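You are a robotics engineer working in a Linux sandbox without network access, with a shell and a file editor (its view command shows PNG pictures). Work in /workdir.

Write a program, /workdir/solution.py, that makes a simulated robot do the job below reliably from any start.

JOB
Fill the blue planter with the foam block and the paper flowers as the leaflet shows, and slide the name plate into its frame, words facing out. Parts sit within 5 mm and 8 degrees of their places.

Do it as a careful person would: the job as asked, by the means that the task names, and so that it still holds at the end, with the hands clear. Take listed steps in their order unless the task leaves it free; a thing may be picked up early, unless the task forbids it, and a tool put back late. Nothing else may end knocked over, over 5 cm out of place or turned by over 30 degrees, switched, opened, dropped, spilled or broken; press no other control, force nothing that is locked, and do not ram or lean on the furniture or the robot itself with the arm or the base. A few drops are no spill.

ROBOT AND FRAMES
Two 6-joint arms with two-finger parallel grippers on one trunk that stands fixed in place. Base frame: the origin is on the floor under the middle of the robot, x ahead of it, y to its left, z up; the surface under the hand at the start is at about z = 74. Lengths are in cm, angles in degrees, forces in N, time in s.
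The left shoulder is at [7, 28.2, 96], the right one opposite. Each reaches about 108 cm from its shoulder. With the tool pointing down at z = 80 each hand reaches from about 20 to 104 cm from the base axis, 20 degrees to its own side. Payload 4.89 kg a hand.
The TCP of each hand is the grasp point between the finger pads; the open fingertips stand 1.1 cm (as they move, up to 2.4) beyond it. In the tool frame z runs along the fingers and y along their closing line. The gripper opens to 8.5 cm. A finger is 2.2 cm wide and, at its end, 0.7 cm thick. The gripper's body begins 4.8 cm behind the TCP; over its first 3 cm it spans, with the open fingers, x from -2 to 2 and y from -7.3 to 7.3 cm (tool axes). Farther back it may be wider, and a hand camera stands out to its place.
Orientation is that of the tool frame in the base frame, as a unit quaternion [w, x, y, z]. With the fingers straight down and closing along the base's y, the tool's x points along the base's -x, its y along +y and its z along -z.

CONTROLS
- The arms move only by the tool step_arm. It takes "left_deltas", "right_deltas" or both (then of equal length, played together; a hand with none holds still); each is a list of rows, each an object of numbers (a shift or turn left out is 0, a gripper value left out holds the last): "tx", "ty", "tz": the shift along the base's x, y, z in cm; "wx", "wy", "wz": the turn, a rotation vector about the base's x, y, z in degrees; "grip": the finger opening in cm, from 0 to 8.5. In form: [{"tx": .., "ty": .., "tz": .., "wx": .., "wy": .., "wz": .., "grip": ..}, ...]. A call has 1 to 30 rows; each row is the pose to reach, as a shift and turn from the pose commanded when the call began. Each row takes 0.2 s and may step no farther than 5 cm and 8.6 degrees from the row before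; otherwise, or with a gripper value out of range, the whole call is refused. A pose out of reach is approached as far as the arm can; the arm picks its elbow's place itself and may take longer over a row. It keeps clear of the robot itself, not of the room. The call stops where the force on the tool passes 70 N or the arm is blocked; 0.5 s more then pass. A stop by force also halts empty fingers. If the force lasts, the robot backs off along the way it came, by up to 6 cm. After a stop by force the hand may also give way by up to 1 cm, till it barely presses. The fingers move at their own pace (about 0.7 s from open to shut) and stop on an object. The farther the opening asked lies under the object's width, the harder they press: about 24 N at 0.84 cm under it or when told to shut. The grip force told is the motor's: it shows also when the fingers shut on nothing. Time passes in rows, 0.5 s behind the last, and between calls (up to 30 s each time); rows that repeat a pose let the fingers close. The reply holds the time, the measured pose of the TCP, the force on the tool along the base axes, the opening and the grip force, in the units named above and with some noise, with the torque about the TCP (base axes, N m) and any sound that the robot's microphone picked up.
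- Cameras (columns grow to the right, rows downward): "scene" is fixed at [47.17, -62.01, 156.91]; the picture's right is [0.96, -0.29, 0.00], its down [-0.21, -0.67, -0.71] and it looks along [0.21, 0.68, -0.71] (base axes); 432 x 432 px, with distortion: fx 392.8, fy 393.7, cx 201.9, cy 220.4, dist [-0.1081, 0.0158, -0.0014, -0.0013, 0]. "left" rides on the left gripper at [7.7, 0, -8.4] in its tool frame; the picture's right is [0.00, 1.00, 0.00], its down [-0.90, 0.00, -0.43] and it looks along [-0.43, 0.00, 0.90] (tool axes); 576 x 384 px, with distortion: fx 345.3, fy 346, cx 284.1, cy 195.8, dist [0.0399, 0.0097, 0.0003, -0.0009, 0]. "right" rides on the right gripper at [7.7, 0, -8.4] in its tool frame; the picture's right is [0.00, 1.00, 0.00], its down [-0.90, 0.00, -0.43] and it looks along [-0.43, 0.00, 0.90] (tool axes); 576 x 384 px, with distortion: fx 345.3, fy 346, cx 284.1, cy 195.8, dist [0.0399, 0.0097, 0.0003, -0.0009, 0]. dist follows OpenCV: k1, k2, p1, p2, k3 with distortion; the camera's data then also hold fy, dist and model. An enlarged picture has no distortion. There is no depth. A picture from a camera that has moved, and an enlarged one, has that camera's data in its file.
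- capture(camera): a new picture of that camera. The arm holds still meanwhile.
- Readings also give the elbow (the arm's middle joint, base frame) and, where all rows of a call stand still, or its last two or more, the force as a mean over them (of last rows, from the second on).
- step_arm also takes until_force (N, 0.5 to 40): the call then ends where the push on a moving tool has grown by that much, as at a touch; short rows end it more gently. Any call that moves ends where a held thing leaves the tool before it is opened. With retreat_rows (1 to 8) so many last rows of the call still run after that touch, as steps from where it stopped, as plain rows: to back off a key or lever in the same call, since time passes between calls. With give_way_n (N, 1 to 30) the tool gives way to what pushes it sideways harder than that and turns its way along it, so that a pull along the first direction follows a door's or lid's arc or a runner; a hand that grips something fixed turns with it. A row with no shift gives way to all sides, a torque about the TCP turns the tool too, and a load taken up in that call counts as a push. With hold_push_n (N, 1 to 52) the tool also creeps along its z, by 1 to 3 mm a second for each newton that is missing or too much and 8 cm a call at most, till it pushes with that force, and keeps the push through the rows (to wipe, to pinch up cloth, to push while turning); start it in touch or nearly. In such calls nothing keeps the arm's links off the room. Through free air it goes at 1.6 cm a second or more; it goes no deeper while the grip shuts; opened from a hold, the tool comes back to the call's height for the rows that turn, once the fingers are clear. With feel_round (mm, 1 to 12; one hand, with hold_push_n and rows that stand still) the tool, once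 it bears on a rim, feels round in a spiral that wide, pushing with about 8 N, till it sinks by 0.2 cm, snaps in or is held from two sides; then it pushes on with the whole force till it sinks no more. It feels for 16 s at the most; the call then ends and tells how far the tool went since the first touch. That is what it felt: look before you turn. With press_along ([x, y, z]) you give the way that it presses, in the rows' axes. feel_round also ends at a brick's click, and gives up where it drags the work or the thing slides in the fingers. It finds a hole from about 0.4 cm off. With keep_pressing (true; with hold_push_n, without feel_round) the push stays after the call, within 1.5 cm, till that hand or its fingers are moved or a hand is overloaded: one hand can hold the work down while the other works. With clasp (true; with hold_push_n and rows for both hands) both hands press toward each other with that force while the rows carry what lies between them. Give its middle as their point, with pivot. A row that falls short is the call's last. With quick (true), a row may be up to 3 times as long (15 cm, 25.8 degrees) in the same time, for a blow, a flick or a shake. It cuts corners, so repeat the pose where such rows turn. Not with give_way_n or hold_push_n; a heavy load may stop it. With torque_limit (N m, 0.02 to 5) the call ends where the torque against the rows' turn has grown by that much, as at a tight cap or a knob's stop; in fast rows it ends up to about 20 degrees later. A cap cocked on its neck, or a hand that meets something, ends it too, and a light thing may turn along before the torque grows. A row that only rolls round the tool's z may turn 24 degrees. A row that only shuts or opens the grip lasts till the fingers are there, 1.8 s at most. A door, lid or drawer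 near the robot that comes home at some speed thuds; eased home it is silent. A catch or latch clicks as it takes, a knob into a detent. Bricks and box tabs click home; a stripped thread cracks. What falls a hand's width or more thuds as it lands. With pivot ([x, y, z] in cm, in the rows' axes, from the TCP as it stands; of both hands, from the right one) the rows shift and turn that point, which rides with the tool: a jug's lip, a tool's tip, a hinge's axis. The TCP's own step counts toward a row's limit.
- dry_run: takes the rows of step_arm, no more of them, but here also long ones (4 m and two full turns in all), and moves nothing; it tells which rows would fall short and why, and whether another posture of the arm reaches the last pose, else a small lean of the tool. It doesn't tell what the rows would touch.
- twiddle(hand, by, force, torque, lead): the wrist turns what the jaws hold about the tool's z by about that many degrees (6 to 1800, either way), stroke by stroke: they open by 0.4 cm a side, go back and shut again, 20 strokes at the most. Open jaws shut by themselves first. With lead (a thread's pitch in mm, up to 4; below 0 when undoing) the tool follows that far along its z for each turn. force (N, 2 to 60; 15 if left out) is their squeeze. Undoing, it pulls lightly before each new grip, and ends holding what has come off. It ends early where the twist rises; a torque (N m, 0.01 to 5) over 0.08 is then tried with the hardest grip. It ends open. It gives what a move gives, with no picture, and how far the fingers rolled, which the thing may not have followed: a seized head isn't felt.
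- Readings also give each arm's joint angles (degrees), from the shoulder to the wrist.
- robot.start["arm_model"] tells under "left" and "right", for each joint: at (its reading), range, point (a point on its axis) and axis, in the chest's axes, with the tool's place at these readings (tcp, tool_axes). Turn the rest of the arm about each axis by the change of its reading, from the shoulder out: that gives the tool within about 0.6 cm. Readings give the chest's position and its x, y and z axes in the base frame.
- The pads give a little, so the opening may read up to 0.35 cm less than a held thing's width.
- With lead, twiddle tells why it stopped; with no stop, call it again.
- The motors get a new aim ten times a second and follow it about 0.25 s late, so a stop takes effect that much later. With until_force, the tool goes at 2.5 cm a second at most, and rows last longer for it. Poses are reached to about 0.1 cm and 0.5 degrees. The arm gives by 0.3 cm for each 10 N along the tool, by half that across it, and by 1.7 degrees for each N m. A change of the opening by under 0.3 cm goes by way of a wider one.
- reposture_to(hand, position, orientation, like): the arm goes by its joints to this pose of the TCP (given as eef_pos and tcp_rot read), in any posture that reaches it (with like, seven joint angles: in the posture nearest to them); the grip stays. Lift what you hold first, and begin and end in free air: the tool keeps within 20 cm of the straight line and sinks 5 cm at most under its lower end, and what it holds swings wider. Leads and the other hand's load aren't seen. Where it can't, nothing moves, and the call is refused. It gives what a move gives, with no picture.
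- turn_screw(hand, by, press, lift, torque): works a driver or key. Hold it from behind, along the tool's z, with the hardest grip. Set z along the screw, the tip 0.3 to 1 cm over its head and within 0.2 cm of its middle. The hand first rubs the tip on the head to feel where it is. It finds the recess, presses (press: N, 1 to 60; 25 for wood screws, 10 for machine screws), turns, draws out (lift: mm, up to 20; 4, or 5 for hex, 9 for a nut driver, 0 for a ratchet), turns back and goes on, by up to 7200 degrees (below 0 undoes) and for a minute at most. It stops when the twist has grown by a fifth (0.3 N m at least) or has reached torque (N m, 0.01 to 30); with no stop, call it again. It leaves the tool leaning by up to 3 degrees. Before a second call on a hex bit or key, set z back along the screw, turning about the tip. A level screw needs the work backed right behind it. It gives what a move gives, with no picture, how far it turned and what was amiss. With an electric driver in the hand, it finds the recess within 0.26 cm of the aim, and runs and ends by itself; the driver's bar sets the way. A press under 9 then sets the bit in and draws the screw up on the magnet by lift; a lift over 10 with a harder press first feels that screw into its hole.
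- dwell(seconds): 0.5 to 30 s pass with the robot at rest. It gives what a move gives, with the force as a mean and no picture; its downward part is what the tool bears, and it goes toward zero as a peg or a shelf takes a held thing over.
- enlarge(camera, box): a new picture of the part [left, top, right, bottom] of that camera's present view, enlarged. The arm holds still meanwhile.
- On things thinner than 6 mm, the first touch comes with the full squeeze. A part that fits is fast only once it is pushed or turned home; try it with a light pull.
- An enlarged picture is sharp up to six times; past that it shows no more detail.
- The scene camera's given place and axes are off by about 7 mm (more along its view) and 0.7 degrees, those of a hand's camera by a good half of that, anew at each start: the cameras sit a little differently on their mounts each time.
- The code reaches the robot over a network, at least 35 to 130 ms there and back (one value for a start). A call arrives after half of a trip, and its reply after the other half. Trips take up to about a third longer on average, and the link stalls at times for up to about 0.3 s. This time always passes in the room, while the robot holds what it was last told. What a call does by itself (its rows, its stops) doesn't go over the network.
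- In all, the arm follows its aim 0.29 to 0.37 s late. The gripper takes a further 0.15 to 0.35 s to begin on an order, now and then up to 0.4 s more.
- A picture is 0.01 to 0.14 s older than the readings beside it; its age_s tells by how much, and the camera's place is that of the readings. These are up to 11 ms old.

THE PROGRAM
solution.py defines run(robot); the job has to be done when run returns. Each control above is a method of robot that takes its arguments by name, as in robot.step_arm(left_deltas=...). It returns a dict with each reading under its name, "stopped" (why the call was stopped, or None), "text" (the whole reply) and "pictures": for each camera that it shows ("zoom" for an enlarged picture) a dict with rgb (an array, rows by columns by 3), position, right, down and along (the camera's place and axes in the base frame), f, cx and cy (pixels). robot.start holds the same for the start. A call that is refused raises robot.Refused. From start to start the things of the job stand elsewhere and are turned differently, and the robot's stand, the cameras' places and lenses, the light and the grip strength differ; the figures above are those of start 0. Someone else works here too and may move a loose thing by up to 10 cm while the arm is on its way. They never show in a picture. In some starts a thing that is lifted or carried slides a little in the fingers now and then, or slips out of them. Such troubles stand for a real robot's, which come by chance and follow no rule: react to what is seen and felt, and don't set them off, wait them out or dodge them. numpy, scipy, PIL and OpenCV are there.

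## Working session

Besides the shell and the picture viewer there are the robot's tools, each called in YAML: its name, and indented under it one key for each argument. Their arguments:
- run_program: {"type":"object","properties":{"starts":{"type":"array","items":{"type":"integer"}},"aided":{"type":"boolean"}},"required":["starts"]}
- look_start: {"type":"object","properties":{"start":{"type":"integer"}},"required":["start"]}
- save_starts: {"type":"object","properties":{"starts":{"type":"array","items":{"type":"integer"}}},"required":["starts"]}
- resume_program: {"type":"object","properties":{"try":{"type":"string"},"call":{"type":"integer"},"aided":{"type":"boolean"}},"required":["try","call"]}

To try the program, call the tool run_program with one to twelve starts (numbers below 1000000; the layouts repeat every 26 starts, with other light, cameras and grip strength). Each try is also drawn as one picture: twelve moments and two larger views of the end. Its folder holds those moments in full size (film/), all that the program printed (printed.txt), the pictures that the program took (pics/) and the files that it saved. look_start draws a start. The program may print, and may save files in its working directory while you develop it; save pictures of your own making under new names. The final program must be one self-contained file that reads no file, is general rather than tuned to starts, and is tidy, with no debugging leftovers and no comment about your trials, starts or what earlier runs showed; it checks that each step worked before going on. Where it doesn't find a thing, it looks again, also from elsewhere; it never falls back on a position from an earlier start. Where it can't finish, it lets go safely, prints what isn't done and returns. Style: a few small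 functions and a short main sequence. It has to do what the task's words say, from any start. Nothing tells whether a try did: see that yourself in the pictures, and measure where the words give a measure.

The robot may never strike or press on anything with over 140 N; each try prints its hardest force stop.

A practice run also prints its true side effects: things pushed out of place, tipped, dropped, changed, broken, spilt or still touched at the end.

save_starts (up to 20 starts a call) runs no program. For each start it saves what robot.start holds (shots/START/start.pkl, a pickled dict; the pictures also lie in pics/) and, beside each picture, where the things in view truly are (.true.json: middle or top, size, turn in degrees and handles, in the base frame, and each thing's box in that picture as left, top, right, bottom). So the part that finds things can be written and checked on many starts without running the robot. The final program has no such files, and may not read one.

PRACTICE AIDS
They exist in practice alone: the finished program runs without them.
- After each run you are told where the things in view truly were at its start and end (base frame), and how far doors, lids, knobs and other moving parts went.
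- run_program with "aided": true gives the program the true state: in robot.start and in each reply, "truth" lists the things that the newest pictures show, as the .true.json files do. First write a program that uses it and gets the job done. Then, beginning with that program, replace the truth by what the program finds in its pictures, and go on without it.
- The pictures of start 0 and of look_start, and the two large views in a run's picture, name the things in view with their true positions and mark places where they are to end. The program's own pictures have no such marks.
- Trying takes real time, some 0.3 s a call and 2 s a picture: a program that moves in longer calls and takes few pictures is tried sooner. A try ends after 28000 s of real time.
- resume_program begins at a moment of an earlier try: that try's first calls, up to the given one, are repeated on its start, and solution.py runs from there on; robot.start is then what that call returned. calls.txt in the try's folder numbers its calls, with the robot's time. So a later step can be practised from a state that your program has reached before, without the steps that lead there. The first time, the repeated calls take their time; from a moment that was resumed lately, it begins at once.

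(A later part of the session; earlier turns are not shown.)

```bash
cd /workdir; ls; cat dev/rec.py; wc -l dev/src/* solution.py
```

```text
dev
pics
runs
shots
solution.py
start0
tmp
import pickle, time
LOG = []
def note(*a):
    with np.printoptions(precision=2, suppress=True, linewidth=200):
        LOG.append(f"[{STATE['n']}] " + " ".join(str(x) for x in a))
    open("log.txt", "w").write("\n".join(LOG) + "\n")
STATE = {"n": 0, "t0": time.time()}
class Recorder:
    def __init__(self, robot):
        self.robot, self.start, self.Refused, self.calls = robot, robot.start, robot.Refused, []
        pickle.dump(robot.start, open("start.pkl", "wb"))
    def __getattr__(self, name):
        def call(**k):
            if STATE["n"] >= 1000 or time.time() - STATE["t0"] > 1800: raise SystemError("dev budget used up")
            r = getattr(self.robot, name)(**k)
            STATE["n"] += 1
            c = dict(r); c["pictures"] = {n: {a: b for a, b in p.items() if a != "rgb"} for n, p in r.get("pictures", {}).items()}
            self.calls.append((name, k, c))
            extra = [l for l in r["text"].split("\n") if not l.startswith(("left_", "right_", "chest", "time")) and "joints allow" not in l]
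            if name == "step_arm" and (r["stopped"] or extra): note("  robot:", r["stopped"], str(extra)[:300])
            return r
        return call
_run = run
def run(robot):
    STATE["t0"] = time.time(); rec = Recorder(robot); t = time.process_time()
    try:
        _run(rec)
    finally:
        note("cpu", round(time.process_time() - t), "robot time", rec.calls[-1][2].get("time"))
        pickle.dump(rec.calls, open("calls.pkl", "wb"))
   111 dev/src/10_geometry.py
    85 dev/src/20_arm.py
   119 dev/src/25_parts.py
    93 dev/src/30_pictures.py
   186 dev/src/40_measuring.py
   206 dev/src/50_finding.py
    93 dev/src/55_scene.py
   214 dev/src/60_moving.py
    74 dev/src/70_survey.py
   157 dev/src/80_handling.py
   269 dev/src/90_steps.py
  1655 solution.py
  3262 total
```

```bash
cd /workdir; ls runs/016_start90; cat runs/016_start90/printed.txt; cat runs/016_start90/log.txt | head -150
```

```text
calls.pkl
calls.txt
film
film.png
log.txt
pics
printed.txt
solution.py
start.pkl
Looking again, because the pink daisy does not stand in its hole.
Looking again, because a step that was done seems to be undone.
Looking again, because a pink daisy is not to be seen.
Looking again, because a pink daisy is not to be seen.
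Looking again, because a white daisy is not to be seen.
Looking again, because a step that was done seems to be undone.
Traceback (most recent call last):
  File "solution.py", line 1652, in run
    _run(rec)
    ~~~~^^^^^
  File "solution.py", line 1612, in run
    survey(rig, number)
    ~~~~~~^^^^^^^^^^^^^
  File "solution.py", line 1183, in survey
    pictures = [picture for hand in SIDE for picture in overview(rig, hand, offset)]
                                                        ~~~~~~~~^^^^^^^^^^^^^^^^^^^
  File "solution.py", line 1136, in overview
    pictures.append(rig.picture(hand))
                    ~~~~~~~~~~~^^^^^^
  File "solution.py", line 984, in picture
    data = self.robot.capture(camera=hand)["pictures"][hand]
           ~~~~~~~~~~~~~~~~~~^^^^^^^^^^^^^
  File "solution.py", line 1639, in call
    if STATE["n"] >= 1000 or time.time() - STATE["t0"] > 1800: raise SystemError("dev budget used up")
                                                               ^^^^^^^^^^^^^^^^^^^^^^^^^^^^^^^^^^^^^^^
SystemError: dev budget used up
[37] best planter 685
[37] measure red tulip 0 moved [0. 0. 0. 0. 0. 0.] at [71.48 -2.93 76.71]
[37] measure yellow tulip 0 moved [-0.01 -0.   -0.1   3.03  2.14 -0.06] at [75.7  -6.29 76.61]
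[37] measure purple tulip 0 moved [ 0. -0.  0.  0.  0.  0.] at [79.92 -9.67 76.71]
[37] measure orange tulip 3 moved [-0.02 -0.05  1.74  3.81 -3.54 -0.12] at [ 84.12 -12.99  78.46]
[37] measure white daisy 12 moved [ 0.04 -0.02  0.54  4.93  8.14 -0.27] at [71.93 -6.67 77.25]
[37] measure pink daisy 0 moved [ 0. -0.  0.  0.  0.  0.] at [ 76.19 -10.01  76.71]
[37] measure white daisy 0 moved [0. 0. 0. 0. 0. 0.] at [ 80.41 -13.38  76.71]
[37] best foam block 82
[52] calibrated [80, 86] 0.01 [59.08 -6.67 79.21]
[52] best planter 1121
[52] measure red tulip 0 moved [ 0. -0.  0.  0.  0. -0.] at [71.53 -2.92 76.71]
[52] measure yellow tulip 0 moved [-0.   -0.   -0.07  2.55  2.88 -0.04] at [75.75 -6.29 76.64]
[52] measure purple tulip 0 moved [-0.    0.   -0.34  0.35  3.39  0.  ] at [79.97 -9.67 76.37]
[52] measure orange tulip 2 moved [-0.03 -0.06  4.21  6.93 -6.49 -0.52] at [ 84.15 -12.98  80.92]
[52] measure white daisy 12 moved [ 0.17 -0.01  1.38  3.09  4.74 -0.2 ] at [71.9  -6.76 78.09]
[52] measure pink daisy 0 moved [ 0. -0.  0.  0.  0. -0.] at [ 76.24 -10.01  76.71]
[52] measure white daisy 0 moved [-0.  0.  0.  0.  0. -0.] at [ 80.45 -13.38  76.71]
[52] best foam block 166
[52] scene 74.01 planter [77.05 -9.   78.51] -38.7 foam [59.08 -6.67 79.21] []
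[52] loose red tulip [59.6 14.4 75.1] yellow tulip [69.7 11.4 80.3] purple tulip [80.8 15.5 75.2] orange tulip [84.2 23.  75.1] pink daisy [ 86.2 -29.   75.3] white daisy [ 59.  -38.8  75.2] white daisy [ 80.5 -37.1  75.2]
[52] undone ['name plate', 'foam block', 'red tulip', 'yellow tulip', 'purple tulip', 'orange tulip', 'white daisy', 'pink daisy', 'white daisy']
[56] measure plate 109 moved [ 0.48  0.17 -0.05  0.    0.   -1.58] at [ 56.81 -24.4   79.06]
[56] pick plate right 1.77 tool z [ 0.  0. -1.] grasp [0.   0.   1.08] [ 0.  0. -1.]
[65] gap 0.25 [ 0.01  0.01 -0.02]
[71] measure planter 146 moved [-0.03  0.01  0.    0.    0.    0.  ] at [77.03 -8.97 78.51]
[72] measure plate 76 moved [ 0.    0.    0.05 -0.    0.28  0.  ] at [ 72.83 -14.01  86.81]
[75] ease True 25 [0.05 0.04 0.04] [-0.3, -0.3, -0.1]
[79] measure planter 154 moved [0.22 0.18 0.   0.   0.   0.32] at [77.31 -8.96 78.51]
[80] measure plate 110 moved [-0.04  0.    0.17 -0.   -0.22 -0.  ] at [ 75.04 -11.77  79.88]
[80] pick foam right 1.4 tool z [ 0.  0. -1.] grasp [0.   0.   0.74] [ 0.  0. -1.]
[86] measure foam 14 moved [ 0.04  0.03  0.   -0.    0.    0.01] at [59.11 -6.71 79.21]
[90] gap 5.19 [-0.03  0.03 -0.01]
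[96] measure planter 92 moved [0.03 0.05 0.   0.   0.   0.01] at [77.36 -8.94 78.51]
[97] measure foam 17 moved [ 0.06  0.   -0.07  0.   -0.17  0.  ] at [ 72.47 -15.29  88.87]
[100] ease True 28 [ 0.03 -0.1   0.07] [0.4, 0.4, -0.8]
[104] measure planter 70 moved [ 0.21  0.26  0.    0.    0.   -0.07] at [77.69 -8.86 78.51]
[105] measure foam 42 moved [ 0.05 -0.03  0.07  0.06 -0.12  0.12] at [77.71 -8.92 79.98]
[105] pick red tulip right 1.61 tool z [-0.09  0.42 -0.9 ] grasp [2.02 0.   5.66] [-0.86  0.   -0.52]
[110] measure red tulip 52 moved [ 0.    0.02  0.02  0.13  0.   -0.  ] at [57.9  23.14 74.26]
[114] gap 0.6 [0.05 0.03 0.01]
[121] measure planter 155 moved [ 0.02 -0.01  0.    0.    0.   -0.05] at [77.7  -8.88 78.51]
[121] measure red tulip 62 moved [-0.04 -0.1   0.13 -0.23  0.12  0.  ] at [67.79 -8.18 82.25]
[121] measure foam 20 moved [-0.01 -0.01 -0.   -0.    0.   -0.  ] at [77.71 -8.94 79.98]
[124] ease True 13 [ 0.03 -0.08 -0.06] [-0.5, -0.3, -0.5]
[131] measure red tulip 33 moved [-0.   -0.    0.01  0.26 -1.28  0.  ] at [72.17 -2.89 76.77]
[131] pick yellow tulip right -0.32 tool z [ 0.51  0.76 -0.4 ] grasp [1.59 0.   5.41] [-0.86  0.   -0.52]
[137] measure yellow tulip 51 moved [ 0.   -0.04 -0.06 -0.03  0.   -0.  ] at [72.92 18.18 85.42]
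[141] gap 0.6 [-0.04  0.04 -0.  ]
[148] measure planter 95 moved [-0.04 -0.02  0.    0.    0.   -0.08] at [77.65 -8.88 78.51]
[148] measure yellow tulip 51 moved [ 0.02 -0.03  0.12  1.03  0.1  -0.  ] at [ 72.09 -11.6   82.42]
[148] measure foam 19 moved [ 0.09 -0.    0.    0.   -0.   -0.  ] at [77.73 -8.98 79.98]
[151] ease True 13 [ 0.01  0.01 -0.03] [0.0, -0.2, 0.4]
[161] measure yellow tulip 29 moved [-0.    0.    0.04 -1.39 -0.03 -0.  ] at [76.43 -6.29 76.81]
[161] pick orange tulip left -3.59 tool z [-0.01 -0.01 -1.  ] grasp [1.85 0.   4.98] [-1.    0.   -0.09]
[165] measure orange tulip 33 moved [ 0.    0.09  0.24  0.49 -0.   -0.  ] at [82.72 31.6  74.28]
[169] gap 0.58 [ 0.04  0.07 -0.06]
[176] pick orange tulip right 2.0 tool z [-0.08 -0.45 -0.89] grasp [2.02 0.   5.66] [-0.86  0.   -0.52]
[181] measure orange tulip 51 moved [ 0.    0.03 -0.14  0.2  -0.    0.  ] at [60.48 -3.27 74.47]
[185] gap 0.59 [-0.03 -0.03  0.01]
[194] measure planter 42 moved [0.2  0.04 0.   0.   0.   0.05] at [77.83 -8.97 78.51]
[194] measure orange tulip 64 moved [-0.22 -0.09  0.06 -0.52  0.08 -0.  ] at [ 78.68 -15.33  82.19]
[194] measure foam 10 moved [-0.18 -0.02  0.    0.   -0.    0.  ] at [77.76 -8.98 79.98]
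[197] ease True 13 [0.01 0.   0.03] [0.5, -0.3, 0.1]
[204] measure orange tulip 31 moved [ 0.    0.   -0.02  0.27 -1.54  0.  ] at [ 84.93 -12.99  76.78]
[204] pick purple tulip left -1.06 tool z [-0.12 -0.5  -0.86] grasp [2.13 0.   3.58] [-0.91  0.    0.42]
[208] measure purple tulip 51 moved [-0.    0.01  0.01  0.03 -0.    0.  ] at [82.74 24.25 74.26]
[212] gap 0.58 [-0.01 -0.   -0.03]
[220] pick purple tulip right 1.64 tool z [-0.08 -0.44 -0.89] grasp [2.02 0.   5.66] [-0.86  0.   -0.52]
[226] measure purple tulip 52 moved [ 0.    0.   -0.04  0.37 -0.    0.  ] at [60.5  -3.09 74.5 ]
[230] gap 0.6 [-0.04 -0.03  0.04]
[238] measure planter 47 moved [ 0.   -0.06  0.    0.    0.    0.08] at [77.8  -9.01 78.51]
[238] measure purple tulip 64 moved [-0.3  -0.11  0.15 -0.53  0.08 -0.  ] at [ 75.84 -13.92  82.48]
[238] measure foam 11 moved [ 0.01  0.05  0.   -0.   -0.    0.  ] at [77.76 -9.   79.98]
[241] ease True 13 [-0.03 -0.04  0.02] [0.1, 0.0, 0.3]
[249] measure purple tulip 32 moved [ 0.    0.    0.01  1.2  -0.11  0.  ] at [80.69 -9.65 76.8 ]
[249] pick white daisy right -0.23 tool z [ 0.25  0.1  -0.96] grasp [1.59 0.   3.92] [-0.86  0.   -0.52]
[253] measure white daisy 50 moved [ 0.   -0.06  0.   -0.44 -0.   -0.  ] at [ 62.35 -37.58  74.26]
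[257] gap 0.61 [ 0.   -0.03 -0.03]
[264] measure planter 113 moved [-0.2  -0.    0.    0.    0.   -0.03] at [77.63 -8.89 78.51]
[264] measure white daisy 46 moved [-0.06 -0.07  0.06  0.36  0.81 -0.  ] at [ 68.39 -11.9   83.83]
[264] measure foam 8 moved [ 0.16  0.01 -0.   -0.    0.    0.  ] at [77.74 -8.97 79.98]
[267] ease True 8 [-0.02 -0.07 -0.02] [1.1, 0.8, -0.1]
[274] measure white daisy 35 moved [ 0.   -0.    0.11 -0.38 -0.02 -0.  ] at [72.7  -6.64 76.88]
[274] pick white daisy right 2.56 tool z [ 0.08  0.41 -0.91] grasp [1.9  0.   4.11] [-0.86  0.   -0.52]
[279] measure white daisy 50 moved [ 0.   -0.05  0.   -0.66 -0.    0.  ] at [ 83.44 -35.2   74.24]
[283] gap 0.6 [ 0.02 -0.02  0.06]
[291] measure planter 33 moved [-2.76  0.01  0.    0.    0.   -0.19] at [75.48 -7.17 78.51]
[291] measure white daisy 33 moved [-0.19  0.55 -0.92 -5.1   0.16  0.03] at [ 75.29 -16.36  82.73]
[291] measure foam 0 moved [ 0. -0. -0. -0.  0. -0.] at [75.58 -7.25 79.98]
[294]   robot: stopped in row 7 (right hand): the force on the tool changed by as much as was asked; the commanded pose now lies on the row's line, as far along as the tool got ["stopped in row 7 (right hand): the force on the tool changed by as much as was asked; the commanded pose now lies on the row's line, as far along as the tool got"]
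[294] ease False 8 [-0.02  0.01  0.55] [1.1, 0.2, -0.4]
[300] measure planter 40 moved [-2.79 -0.04  0.    0.    0.    0.4 ] at [73.27 -5.46 78.51]
[300] measure white daisy 36 moved [ 0.13 -0.75  0.86  4.62  0.44 -0.02] at [ 72.66 -14.01  83.76]
[300] measure foam 4 moved [ 0.18 -0.02  0.    0.    0.    0.  ] at [73.5  -5.67 79.98]
[303] ease True 8 [-0.12  0.01 -0.09] [0.1, 0.1, -0.3]
[312] measure white daisy 32 moved [-0.    0.    0.1   2.09 -0.1  -0.  ] at [ 76.96 -10.03  76.88]
[312] pick pink daisy right -5.53 tool z [ 0.07 -0.01 -1.  ] grasp [1.74 0.   4.09] [-0.94  0.   -0.34]
[315] measure pink daisy 48 moved [ 0.   -0.07 -0.09 -0.59 -0.    0.  ] at [ 89.75 -29.35  74.23]
[319] gap 0.6 [-0.01  0.03  0.03]
[325] pick pink daisy right -0.7 tool z [ 0.18  0.16 -0.97] grasp [1.59 0.   3.92] [-0.86  0.   -0.52]
[328] measure pink daisy 49 moved [ 0.    0.06 -0.17  0.    0.    0.  ] at [62.53 -6.34 74.45]
[332] gap 0.61 [ 0.08 -0.02  0.08]
[339] measure planter 45 moved [-0.    0.05  0.    0.    0.   -0.15] at [73.31 -5.42 78.51]
[339] measure pink daisy 46 moved [-0.38 -0.1   0.05 -0.72 -0.63 -0.  ] at [ 68.66 -11.67  83.93]
[339] measure foam 0 moved [ 0.  0.  0. -0. -0. -0.] at [73.53 -5.63 79.98]
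[342]   robot: stopped in row 3 (right hand): the force on the tool changed by as much as was asked; the commanded pose now lies on the row's line, as far along as the tool got ["stopped in row 3 (right hand): the force on the tool changed by as much as was asked; the commanded pose now lies on the row's line, as far along as the tool got"]
[342] ease False 8 [-0.05  0.01  1.7 ] [0.5, 0.3, -0.3]
[348] measure planter 12 moved [-0.52  0.43  0.    0.    0.   -1.3 ] at [73.17 -4.76 78.51]
[365] best planter 155
[371] measure planter 67 moved [-0.   -0.09  0.    0.    0.   -0.07] at [78.3  -7.59 78.61]
[371] measure pink daisy 48 moved [ 0.1   0.03 -0.02  0.19 -0.21  0.  ] at [ 72.76 -13.12  83.99]
[371] measure foam 3 moved [-0.24  0.15 -0.    0.   -0.   -0.  ] at [78.44 -7.55 80.07]
[374] ease True 8 [ 0.1  -0.02 -0.01] [-2.3, -0.3, 0.1]
[383] measure pink daisy 35 moved [ -0.06  -0.01   0.09   0.26 -13.11  -0.11] at [77.63 -8.69 76.97]
[383] TROUBLE the pink daisy does not stand in its hole
[421] best planter 366
[421] measure red tulip 52 moved [ 0.   -0.   -0.05 -0.11 -1.51 -0.  ] at [74.38 -0.26 76.76]
[421] measure yellow tulip 40 moved [ 0.   -0.    0.02 -0.28 -1.29  0.  ] at [78.36 -3.91 76.83]
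[421] measure purple tulip 54 moved [ 0.   -0.   -0.02 -0.15 -1.09  0.  ] at [82.34 -7.56 76.79]
[421] measure orange tulip 70 moved [-0.    0.   -0.02 -0.28 -0.97 -0.  ] at [ 86.32 -11.2   76.79]
[421] measure white daisy 90 moved [ 0.   -0.    0.    0.01 -0.25  0.  ] at [74.61 -4.   76.81]
[421] measure pink daisy 104 moved [ 0.   -0.   -0.02 -0.9  -0.23  0.  ] at [78.59 -7.65 76.79]
[421] measure white daisy 0 moved [ 0.  0.  0.  0.  0. -0.] at [ 82.58 -11.3   76.81]
[421] scene 74.01 planter [79.47 -6.69 78.61] -42.5 foam [79.47 -6.69 80.01] [0, 1, 2, 3, 4]
[421] loose
[425] measure plate 82 moved [ 0.06 -0.03 -0.08  0.    0.   -0.21] at [77.06 -9.41 79.72]
[425] undone ['pink daisy', 'white daisy']
[425] TROUBLE a step that was done seems to be undone
[463] best planter 336
[463] measure red tulip 82 moved [ 0.   -0.   -0.01 -0.12 -1.42 -0.  ] at [74.38 -0.26 76.8 ]
[463] measure yellow tulip 44 moved [ 0.   -0.    0.   -0.25 -1.42 -0.  ] at [78.36 -3.91 76.81]
[463] measure purple tulip 40 moved [ 0.   -0.   -0.02 -0.03 -1.26  0.  ] at [82.34 -7.56 76.79]
[463] measure orange tulip 55 moved [ 0.   -0.   -0.05 -0.26 -1.08  0.  ] at [ 86.32 -11.21  76.76]
[463] measure white daisy 128 moved [ 0.   -0.    0.04 -0.35 -0.35  0.  ] at [74.61 -4.   76.85]
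[463] measure pink daisy 75 moved [-0.   -0.   -0.03 -0.3  -0.2   0.  ] at [78.59 -7.65 76.78]
[463] measure white daisy 0 moved [0. 0. 0. 0. 0. 0.] at [ 82.57 -11.3   76.81]
[463] scene 74.01 planter [79.47 -6.69 78.61] -42.5 foam [79.47 -6.69 80.01] [0, 1, 2, 3, 4]
[463] loose
[467] measure plate 84 moved [ 0.07 -0.01 -0.06  0.    0.   -0.11] at [77.07 -9.41 79.74]
[467] undone ['pink daisy', 'white daisy']
[467] TROUBLE a pink daisy is not to be seen
[505] best planter 348
[505] measure red tulip 72 moved [ 0.   -0.   -0.04 -0.08 -1.38 -0.  ] at [74.38 -0.27 76.77]
[505] measure yellow tulip 40 moved [ 0.   -0.   -0.01 -0.23 -1.3  -0.  ] at [78.36 -3.91 76.8 ]
[505] measure purple tulip 54 moved [ 0.   -0.   -0.01 -0.03 -1.08  0.  ] at [82.34 -7.56 76.8 ]
[505] measure orange tulip 72 moved [ 0.   -0.   -0.03 -0.14 -1.    0.  ] at [ 86.33 -11.21  76.77]
[505] measure white daisy 143 moved [-0.   -0.    0.03 -0.5  -0.06  0.  ] at [74.62 -4.01 76.84]
[505] measure pink daisy 135 moved [ 0.    0.    0.03 -0.5   0.22 -0.  ] at [78.6  -7.66 76.84]
[505] measure white daisy 0 moved [0. 0. 0. 0. 0. 0.] at [ 82.58 -11.3   76.81]
```

```bash
cd /workdir/dev/src; cat 10_geometry.py 20_arm.py 25_parts.py 30_pictures.py
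```

```text
"""Fills the planter as the leaflet shows: name plate, foam block, tulips, daisies.

Lengths are in cm and angles in degrees. A pose is a 4 x 4 matrix, and most helpers
also take stacks of poses. A flower's frame has its origin at the tip of the stem
and z toward the head. A box's frame lies in the middle of its top face, with x along
its length and y toward its back.
"""
from contextlib import suppress
from dataclasses import dataclass, replace
from functools import cached_property
from itertools import islice, product

import cv2
import numpy as np
from scipy import ndimage
from scipy.optimize import least_squares
from scipy.spatial import cKDTree
from scipy.spatial.transform import Rotation

X, Y, Z = np.eye(3)
SIDE = {"left": 1, "right": -1}
OTHER = {"left": "right", "right": "left"}


class Trouble(Exception):
    """A step did not work out and has to be begun again."""


# ---------------------------------------------------------------- geometry

def length(v):
    return np.linalg.norm(v, axis=-1)


def unit(v):
    return v / np.maximum(length(v), 1e-9)[..., None]


def dot(a, b):
    return np.sum(a * b, axis=-1)


def angle(a, b):
    return np.degrees(np.arccos(np.clip(dot(unit(a), unit(b)), -1, 1)))


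def heading(azimuth, elevation=0.0):
    az, el = np.broadcast_arrays(np.radians(azimuth), np.radians(elevation))
    return np.stack([np.cos(az) * np.cos(el), np.sin(az) * np.cos(el), np.sin(el)], -1)


def azimuth(v):
    return np.degrees(np.arctan2(v[..., 1], v[..., 0]))


def frame(origin, z, x):
    """The pose at origin with this z axis and its x axis as near to x as can be."""
    origin, z, x = np.broadcast_arrays(np.asarray(origin, float), unit(z), x)
    x = unit(x - dot(x, z)[..., None] * z)
    pose = np.zeros(z.shape[:-1] + (4, 4))
    pose[..., :3, :] = np.stack([x, np.cross(z, x), z, origin], -1)
    pose[..., 3, 3] = 1
    return pose


def shift(v):
    return frame(v, Z, X)


def turn(rotvec):
    rotvec = np.asarray(rotvec, float)
    pose = shift(np.zeros(rotvec.shape))
    matrix = Rotation.from_rotvec(rotvec.reshape(-1, 3), degrees=True).as_matrix()
    pose[..., :3, :3] = matrix.reshape(rotvec.shape + (3,))
    return pose


def spin(axis, degrees):
    return turn(np.multiply.outer(np.asarray(degrees, float), axis))


def nudge(six):
    return shift(six[:3]) @ turn(six[3:])


def at(pose):
    return pose[..., :3, 3]


def axis(pose, i):
    return pose[..., :3, i]


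def inverse(pose):
    return np.linalg.inv(pose)


def carry(pose, points):
    return points @ np.swapaxes(pose[..., :3, :3], -1, -2) + at(pose)[..., None, :]


def difference(a, b):
    """The shift and the rotation vector, in base axes, that lead from pose a to pose b."""
    rotation = Rotation.from_matrix(b[..., :3, :3] @ np.swapaxes(a[..., :3, :3], -1, -2))
    return at(b) - at(a), rotation.as_rotvec(degrees=True)


def grid(*ranges):
    return np.stack(np.meshgrid(*ranges, indexing="ij"), -1)


# ---------------------------------------------------------------- the robot's body

UPPER_ARM, FOREARM, WRIST_INSET, WRIST_LINK, HAND_LENGTH = 42.5, 39.2, 13.4, 10.0, 24.2
CAMERA = frame([7.7, 0, -8.4], np.array([-0.431, 0, 0.902]), Y)


def finger_reach(gap):
    """How far the fingertips stand beyond the TCP at this opening."""
    return 2.38 - 1.28 * (gap / 8.5) ** 2.7


def gripper_balls(gap):
    """Rows of x, y, z, radius that cover the gripper in its tool frame."""
    y, z = gap / 2, finger_reach(gap)
    finger = [(x * (1.1 - r), y + out, z - back, r) for x in (-1, 0, 1)
              for out, back, r in ((0.35, 0.38, 0.38), (0.65, 1.3, 0.65), (0.65, 2.4, 0.7))]
    finger += [(x, y + out, z, 0) for x in (-1.1, 1.1) for out in (0, 0.7)]
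    finger += [(0, y + 0.9, z - 3.6, 1.3), (0, y + 1.8, z - 4.9, 1.8),
               (0, 3.8 + 0.5 * y, z - 7.2, 2.0), (0, 5.3 + 0.2 * y, -8, 2.2)]
    body = [(0, 0, -6.5, 2.8), (0, 0, -10.5, 4.6), (0, 0, -15, 5.0), (0, 0, -19.5, 5.8),
            (8.3, 0, -10, 2.4), (5.2, 0, -11.6, 1.5), (-4.2, 0, -10.3, 3.0)]
    return np.vstack([finger, np.array(finger) * [1, -1, 1, 1], body])


def wrist_axes(hand, tool_z, tcp):
    """The wrist's middle, the normal of the arm's plane and the axis of the wrist's link."""
    wrist = tcp - HAND_LENGTH * tool_z
    out = wrist - [6, 42 * SIDE[hand], 96]
    inset = np.arcsin(WRIST_INSET / np.maximum(length(out[..., :2]), WRIST_INSET))
    across = heading(azimuth(out) + SIDE[hand] * np.degrees(inset) + 90)
    return wrist, across, unit(np.cross(tool_z, across))


def wrist_roll(hand, pose):
    link = wrist_axes(hand, axis(pose, 2), at(pose))[2]
    return np.degrees(np.arctan2(dot(link, axis(pose, 1)), -dot(link, axis(pose, 0))))


def tool_pose(hand, tcp, tool_z, roll):
    link = wrist_axes(hand, unit(tool_z), np.asarray(tcp, float))[2]
    return frame(tcp, tool_z, -link) @ spin(Z, roll)


def arm_balls(hand, pose):
    """Balls that cover the arm behind the gripper, and whether it can take the pose."""
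    base = np.array([6, 42 * SIDE[hand], 96.0])
    wrist, across, link = wrist_axes(hand, axis(pose, 2), at(pose))
    knee = wrist - WRIST_LINK * link
    cuff = knee + SIDE[hand] * WRIST_INSET * across
    span, way = length(cuff - base), unit(cuff - base)
    along = (span ** 2 + UPPER_ARM ** 2 - FOREARM ** 2) / (2 * span)
    rise = np.sqrt(np.maximum(UPPER_ARM ** 2 - along ** 2, 0))
    elbow = base + along[..., None] * way + rise[..., None] * np.cross(way, across)
    centres = [wrist, wrist - 3 * axis(pose, 2), (wrist + knee) / 2, knee, (knee + cuff) / 2]
    centres += [cuff + t * (elbow - cuff) for t in np.linspace(0, 1, 7)]
    centres = np.stack(centres, -2)
    camera_room = length(centres[..., 4:, :] - at(pose @ CAMERA)[..., None, :]).min(-1)
    able = ((span > 31) & (span < UPPER_ARM + FOREARM - 1.0) & (wrist[..., 0] > 20)
            & (abs(wrist_roll(hand, pose)) < 168) & (abs(dot(across, axis(pose, 2))) < 0.75)
            & (axis(pose, 2)[..., 2] < -0.35) & (camera_room > 14.5))
    return centres, able


def body_balls(hand, pose, gap, load=None):
    """Centres and radii of balls over hand, arm and load, and whether the pose is in reach."""
    balls = gripper_balls(gap) if load is None else np.vstack([gripper_balls(gap), load])
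    arm, able = arm_balls(hand, pose)
    centres = np.concatenate([carry(pose, balls[:, :3]), arm], -2)
    return centres, np.r_[balls[:, 3], np.full(arm.shape[-2], 7.5)], able


def sweep(hand, stops):
    """Poses in small steps through the stops, on a way that the wrist's roll allows."""
    poses = []
    for a, b in zip(stops[:-1], stops[1:]):
        rolls = wrist_roll(hand, a), wrist_roll(hand, b)
        swing = abs(rolls[1] - rolls[0]) + angle(axis(a, 2), axis(b, 2))
        count = int(max(length(at(b) - at(a)) * 1.3 / 2.8, swing * 1.2 / 5.5)) + 1
        t = np.linspace(0, 1, count + 1)[1:, None]
        poses.append(tool_pose(hand, at(a) + t * (at(b) - at(a)),
                               axis(a, 2) + t * (axis(b, 2) - axis(a, 2)),
                               rolls[0] + t[:, 0] * (rolls[1] - rolls[0])))
    return np.concatenate(poses)


# ---------------------------------------------------------------- the parts

PLANTER, WALL = np.array([22.6, 6.8, 4.6]), 0.7
FOAM = np.array([21.0, 5.2, 5.2])
PLATE, PLATE_BLOCK = np.array([8.0, 0.3, 4.4]), np.array([10.0, 5.0, 1.8])
SLOT, POST_TOP, LEDGE, FLOOR = np.array([8.12, 0.42]), -0.6, -3.2, -3.8    # heights from the rim
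WORDS, WORDS_AT = (5.9, 0.5), np.array([0, -0.15, -2.31])       # the red line on the plate
HOLE_RADIUS, HOLE_DEPTH, STEM_RADIUS = 0.33, 3.2, 0.29
LEAFLET_HEIGHT, LEAFLET_SLOPE, BLOCK_HEIGHT = 27.0, 2.0, 4.5


@dataclass(frozen=True)
class Handle:
    """Where and how the fingers can take a flower."""
    place: float            # along the stem; None for as high on the bare stem as there is room
    widths: tuple           # the least and the most that the fingers may find there
    depths: tuple = (0.3, 0.6, 1.0)                 # of the fingertips beyond the stem's axis
    slants: tuple = (55, 70, 85, 100, 115, 130)     # of the fingers against the stem
    rolls: tuple = (0, 180)                         # of the hand about the fingers


@dataclass(frozen=True)
class Species:
    name: str
    bare_stem: float        # length from the tip to the first leaf or to the calyx
    green: float            # length from the tip to the head
    head: tuple             # place along the stem and radius of the round part of the head
    girth: tuple            # places along the stem, and the radii there
    slope: float            # of the stem when the flower lies on the table
    handles: tuple          # the best first


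STEM = Handle(None, (0.58, 0.58), (0, 0.15, 0.3, 0.5))
FOR_PLANTING = replace(STEM, slants=(45, 52, 59, 66), rolls=(0,))
TULIP = Species("tulip", 6.2, 13.4, (15.15, 1.78),
                ((0, 6.2, 8, 12.3, 13.4, 14.6, 18.1), (0.29, 0.29, 1.1, 1.6, 0.9, 1.8, 1.7)), 6,
                (STEM, Handle(15.7, (3.2, 3.6)), Handle(10, (0.6, 3)), Handle(7.5, (0.6, 1.9)),
                 Handle(15.8, (3.6, 4.9), (-0.6,), (88,), (90, 270))))
DAISY = Species("daisy", 5.0, 5.6, (6.5, 0.68),
                ((0, 5.0, 5.7, 5.8, 6.4, 6.5, 7.2), (0.29, 0.29, 0.7, 2.1, 2.1, 0.7, 0.6)), 17,
                (STEM, Handle(6.1, (3.6, 4.3))))

# The leaflet's plan: each flower and its hole, in the frame of the foam block.
PLAN = [(TULIP, "red", (-8.1, 1.3, 0)), (TULIP, "yellow", (-2.7, 1.3, 0)),
        (TULIP, "purple", (2.7, 1.3, 0)), (TULIP, "orange", (8.1, 1.3, 0)),
        (DAISY, "white", (-5.4, -1.3, 0)), (DAISY, "pink", (0, -1.3, 0)),
        (DAISY, "white", (5.4, -1.3, 0))]
HOLES = np.array([hole for _, _, hole in PLAN])
PLATE_HOME = shift([0, -(PLANTER[1] + SLOT[1]) / 2, LEDGE + PLATE[2]])
PLATE_IN_BLOCK = shift([0, 0, 0.7 + PLATE[2] - PLATE_BLOCK[2]])
FOAM_HOME = shift([0, 0, FLOOR + FOAM[2]])


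@dataclass(eq=False)
class Flower:
    species: Species
    colour: str
    pose: np.ndarray

    def __str__(self):
        return f"{self.colour} {self.species.name}"

    @property
    def head_colour(self):
        return self.colour if self.species is TULIP else "yellow"

    def point(self, along):
        return at(self.pose) + np.multiply.outer(along, axis(self.pose, 2))

    def settle(self, table):
        """Keeps the stem's tip from lying under the table top."""
        tip, head = at(self.pose).copy(), self.point(self.species.head[0])
        tip[2] = max(tip[2], table + 0.25)
        self.pose = frame(tip, head - tip, axis(self.pose, 0))

    def balls(self):
        places, radii = self.species.girth
        along = np.arange(0.3, places[-1] - radii[-1] + 0.3, 0.6)
        return np.c_[self.point(along), np.interp(along, places, radii)]

    def skin(self):
        places, radii = self.species.girth
        along = np.arange(0, places[-1], 0.3)
        rings = np.interp(along, places, radii)[:, None, None] * heading(np.arange(0, 360, 20))
        return carry(self.pose, (rings + along[:, None, None] * Z).reshape(-1, 3))


@dataclass(eq=False)
class Box:
    name: str
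    size: np.ndarray
    pose: np.ndarray

    def __str__(self):
        return self.name

    def balls(self):
        radius = max(self.size[1] / 2, 0.7)
        ticks = [np.linspace(-1, 1, int(side / radius) + 1) * max(side / 2 - 0.85 * radius, 0)
                 for side in self.size]
        centres = np.unique(grid(*ticks).reshape(-1, 3), axis=0) - Z * self.size[2] / 2
        return np.c_[carry(self.pose, centres), np.full(len(centres), radius)]

    def skin(self):
        points = grid(*(np.linspace(-0.5, 0.5, int(side / 0.4) + 2) for side in self.size)).reshape(-1, 3)
        return carry(self.pose, (points[abs(points).max(1) == 0.5] - Z / 2) * self.size)

    def outside(self, points):
        """How far the points lie outside the box, along each of its axes."""
        return np.maximum(abs(carry(inverse(self.pose), points) + Z * self.size[2] / 2) - self.size / 2, 0)


def moved(pose, balls):
    return np.c_[carry(pose, balls[:, :3]), balls[:, 3]]


def sits_at(pose, home, reach=0.35, twist=5):
    off, rotation = difference(home, pose)
    return length(off) < reach and length(rotation) < twist
# ---------------------------------------------------------------- pictures

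# Hue from, hue to, saturation from, saturation to, with the table top balanced to white.
COLOURS = {
    "paper": (195, 290, 0.055, 0.24), "table": (10, 100, 0.0, 0.15),
    "wood": (22, 39, 0.2, 0.6), "green": (78, 135, 0.17, 1), "blue": (207, 224, 0.3, 0.6),
    "pink": (322, 368, 0.2, 0.55), "red": (342, 368, 0.55, 1), "orange": (12, 29.5, 0.47, 1),
    "yellow": (37, 60, 0.52, 1), "purple": (248, 280, 0.4, 1),
}
LABEL = {name: i for i, name in enumerate(["unseen", "other", *COLOURS])}


class Camera:
    """What is learnt about a hand's camera: its colour balance and its seat on the mount."""

    def __init__(self):
        self.gains = None
        self.seat = np.eye(4)

    def balance(self, pictures):
        """Takes the commonest tint of the light pixels for the table's."""
        rgb = np.concatenate([p.rgb[::4, ::4].reshape(-1, 3) for p in pictures]).astype(float)
        rgb = rgb[(rgb.min(1) > 110) & (rgb.max(1) < 245)]
        tint = np.log(rgb[:, 1:2] / rgb)
        centre = np.median(tint, 0)
        for reach in (0.2, 0.1, 0.06, 0.04, 0.04):
            centre = np.median(tint[length(tint - centre) < reach], 0)
        self.gains = np.exp(centre).astype(np.float32)


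class Picture:
    """A picture without distortion. Pixels that the given balls hide count as unseen."""

    def __init__(self, data, camera, balls):
        self.camera, self.mount = camera, frame(data["position"], np.array(data["along"]), data["right"])
        self.lens = np.array([[data["f"], 0, data["cx"] - 0.5],
                              [0, data.get("fy", data["f"]), data["cy"] - 0.5], [0, 0, 1]])
        dist = np.array(data.get("dist", np.zeros(5)), float)
        self.rgb = cv2.undistort(np.ascontiguousarray(data["rgb"]), self.lens, dist)
        self.seen = cv2.undistort(np.full(self.rgb.shape[:2], 255, np.uint8), self.lens, dist)
        for ball in balls:
            if dot(ball[:3] - self.eye, axis(self.pose, 2)) > 2 * ball[3]:
                centre = np.clip(self.pixels(ball[:3]), -1e4, 1e4).astype(int).tolist()
                cv2.circle(self.seen, centre, int((ball[3] + 0.5) * self.scale(ball[:3])), 0, -1)

    @property
    def pose(self):
        return self.mount @ self.camera.seat

    @property
    def eye(self):
        return at(self.pose)

    def scale(self, points):
        """Pixels per cm at the points."""
        return self.lens[0, 0] / np.maximum(dot(points - self.eye, axis(self.pose, 2)), 0.1)

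    def pixels(self, points):
        image = (points - self.eye) @ self.pose[:3, :3] @ self.lens.T
        return image[..., :2] / np.maximum(image[..., 2:], 0.1)

    @cached_property
    def colours(self):
        return cv2.GaussianBlur(self.rgb * self.camera.gains, (0, 0), 0.7)

    @cached_property
    def labels(self):
        hue, saturation, value = cv2.split(cv2.cvtColor(self.colours, cv2.COLOR_RGB2HSV))
        labels = np.full(hue.shape, LABEL["other"], np.uint8)
        labels[saturation < 0.04] = LABEL["table"]
        for name, (first, last, weakest, strongest) in COLOURS.items():
            labels[((hue - first) % 360 < last - first) & (saturation >= weakest)
                   & (saturation <= strongest)] = LABEL[name]
        labels[(self.rgb.max(2) > 250) & (saturation < 0.25)] = LABEL["table"]
        pale = np.isin(labels, [LABEL["table"], LABEL["paper"], LABEL["wood"], LABEL["pink"]])
        darkest = np.where(pale, 0.42, 0.15) * np.percentile(value, 95)
        labels[(value < darkest) & (labels != LABEL["green"]) | (value < 14)] = LABEL["other"]
        return np.where(self.seen == 255, labels, LABEL["unseen"]).astype(np.uint8)

    def label_at(self, points):
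        column, row = np.moveaxis(self.pixels(points), -1, 0)
        return ndimage.map_coordinates(self.labels, [row, column], order=0)

    def colour_at(self, points):
        pixels = self.pixels(points).astype(np.float32)
        return cv2.remap(self.colours, pixels, None, cv2.INTER_LINEAR, borderMode=cv2.BORDER_REPLICATE)

    def labels_on(self, plane, shape, step):
        """The labels laid on a grid along the plane's x and y axes."""
        spans = np.stack([step * axis(plane, 1), step * axis(plane, 0), at(plane) - self.eye], 1)
        warp = self.lens @ self.pose[:3, :3].T @ spans
        return cv2.warpPerspective(self.labels, warp, shape[::-1],
                                   flags=cv2.WARP_INVERSE_MAP | cv2.INTER_NEAREST)
```

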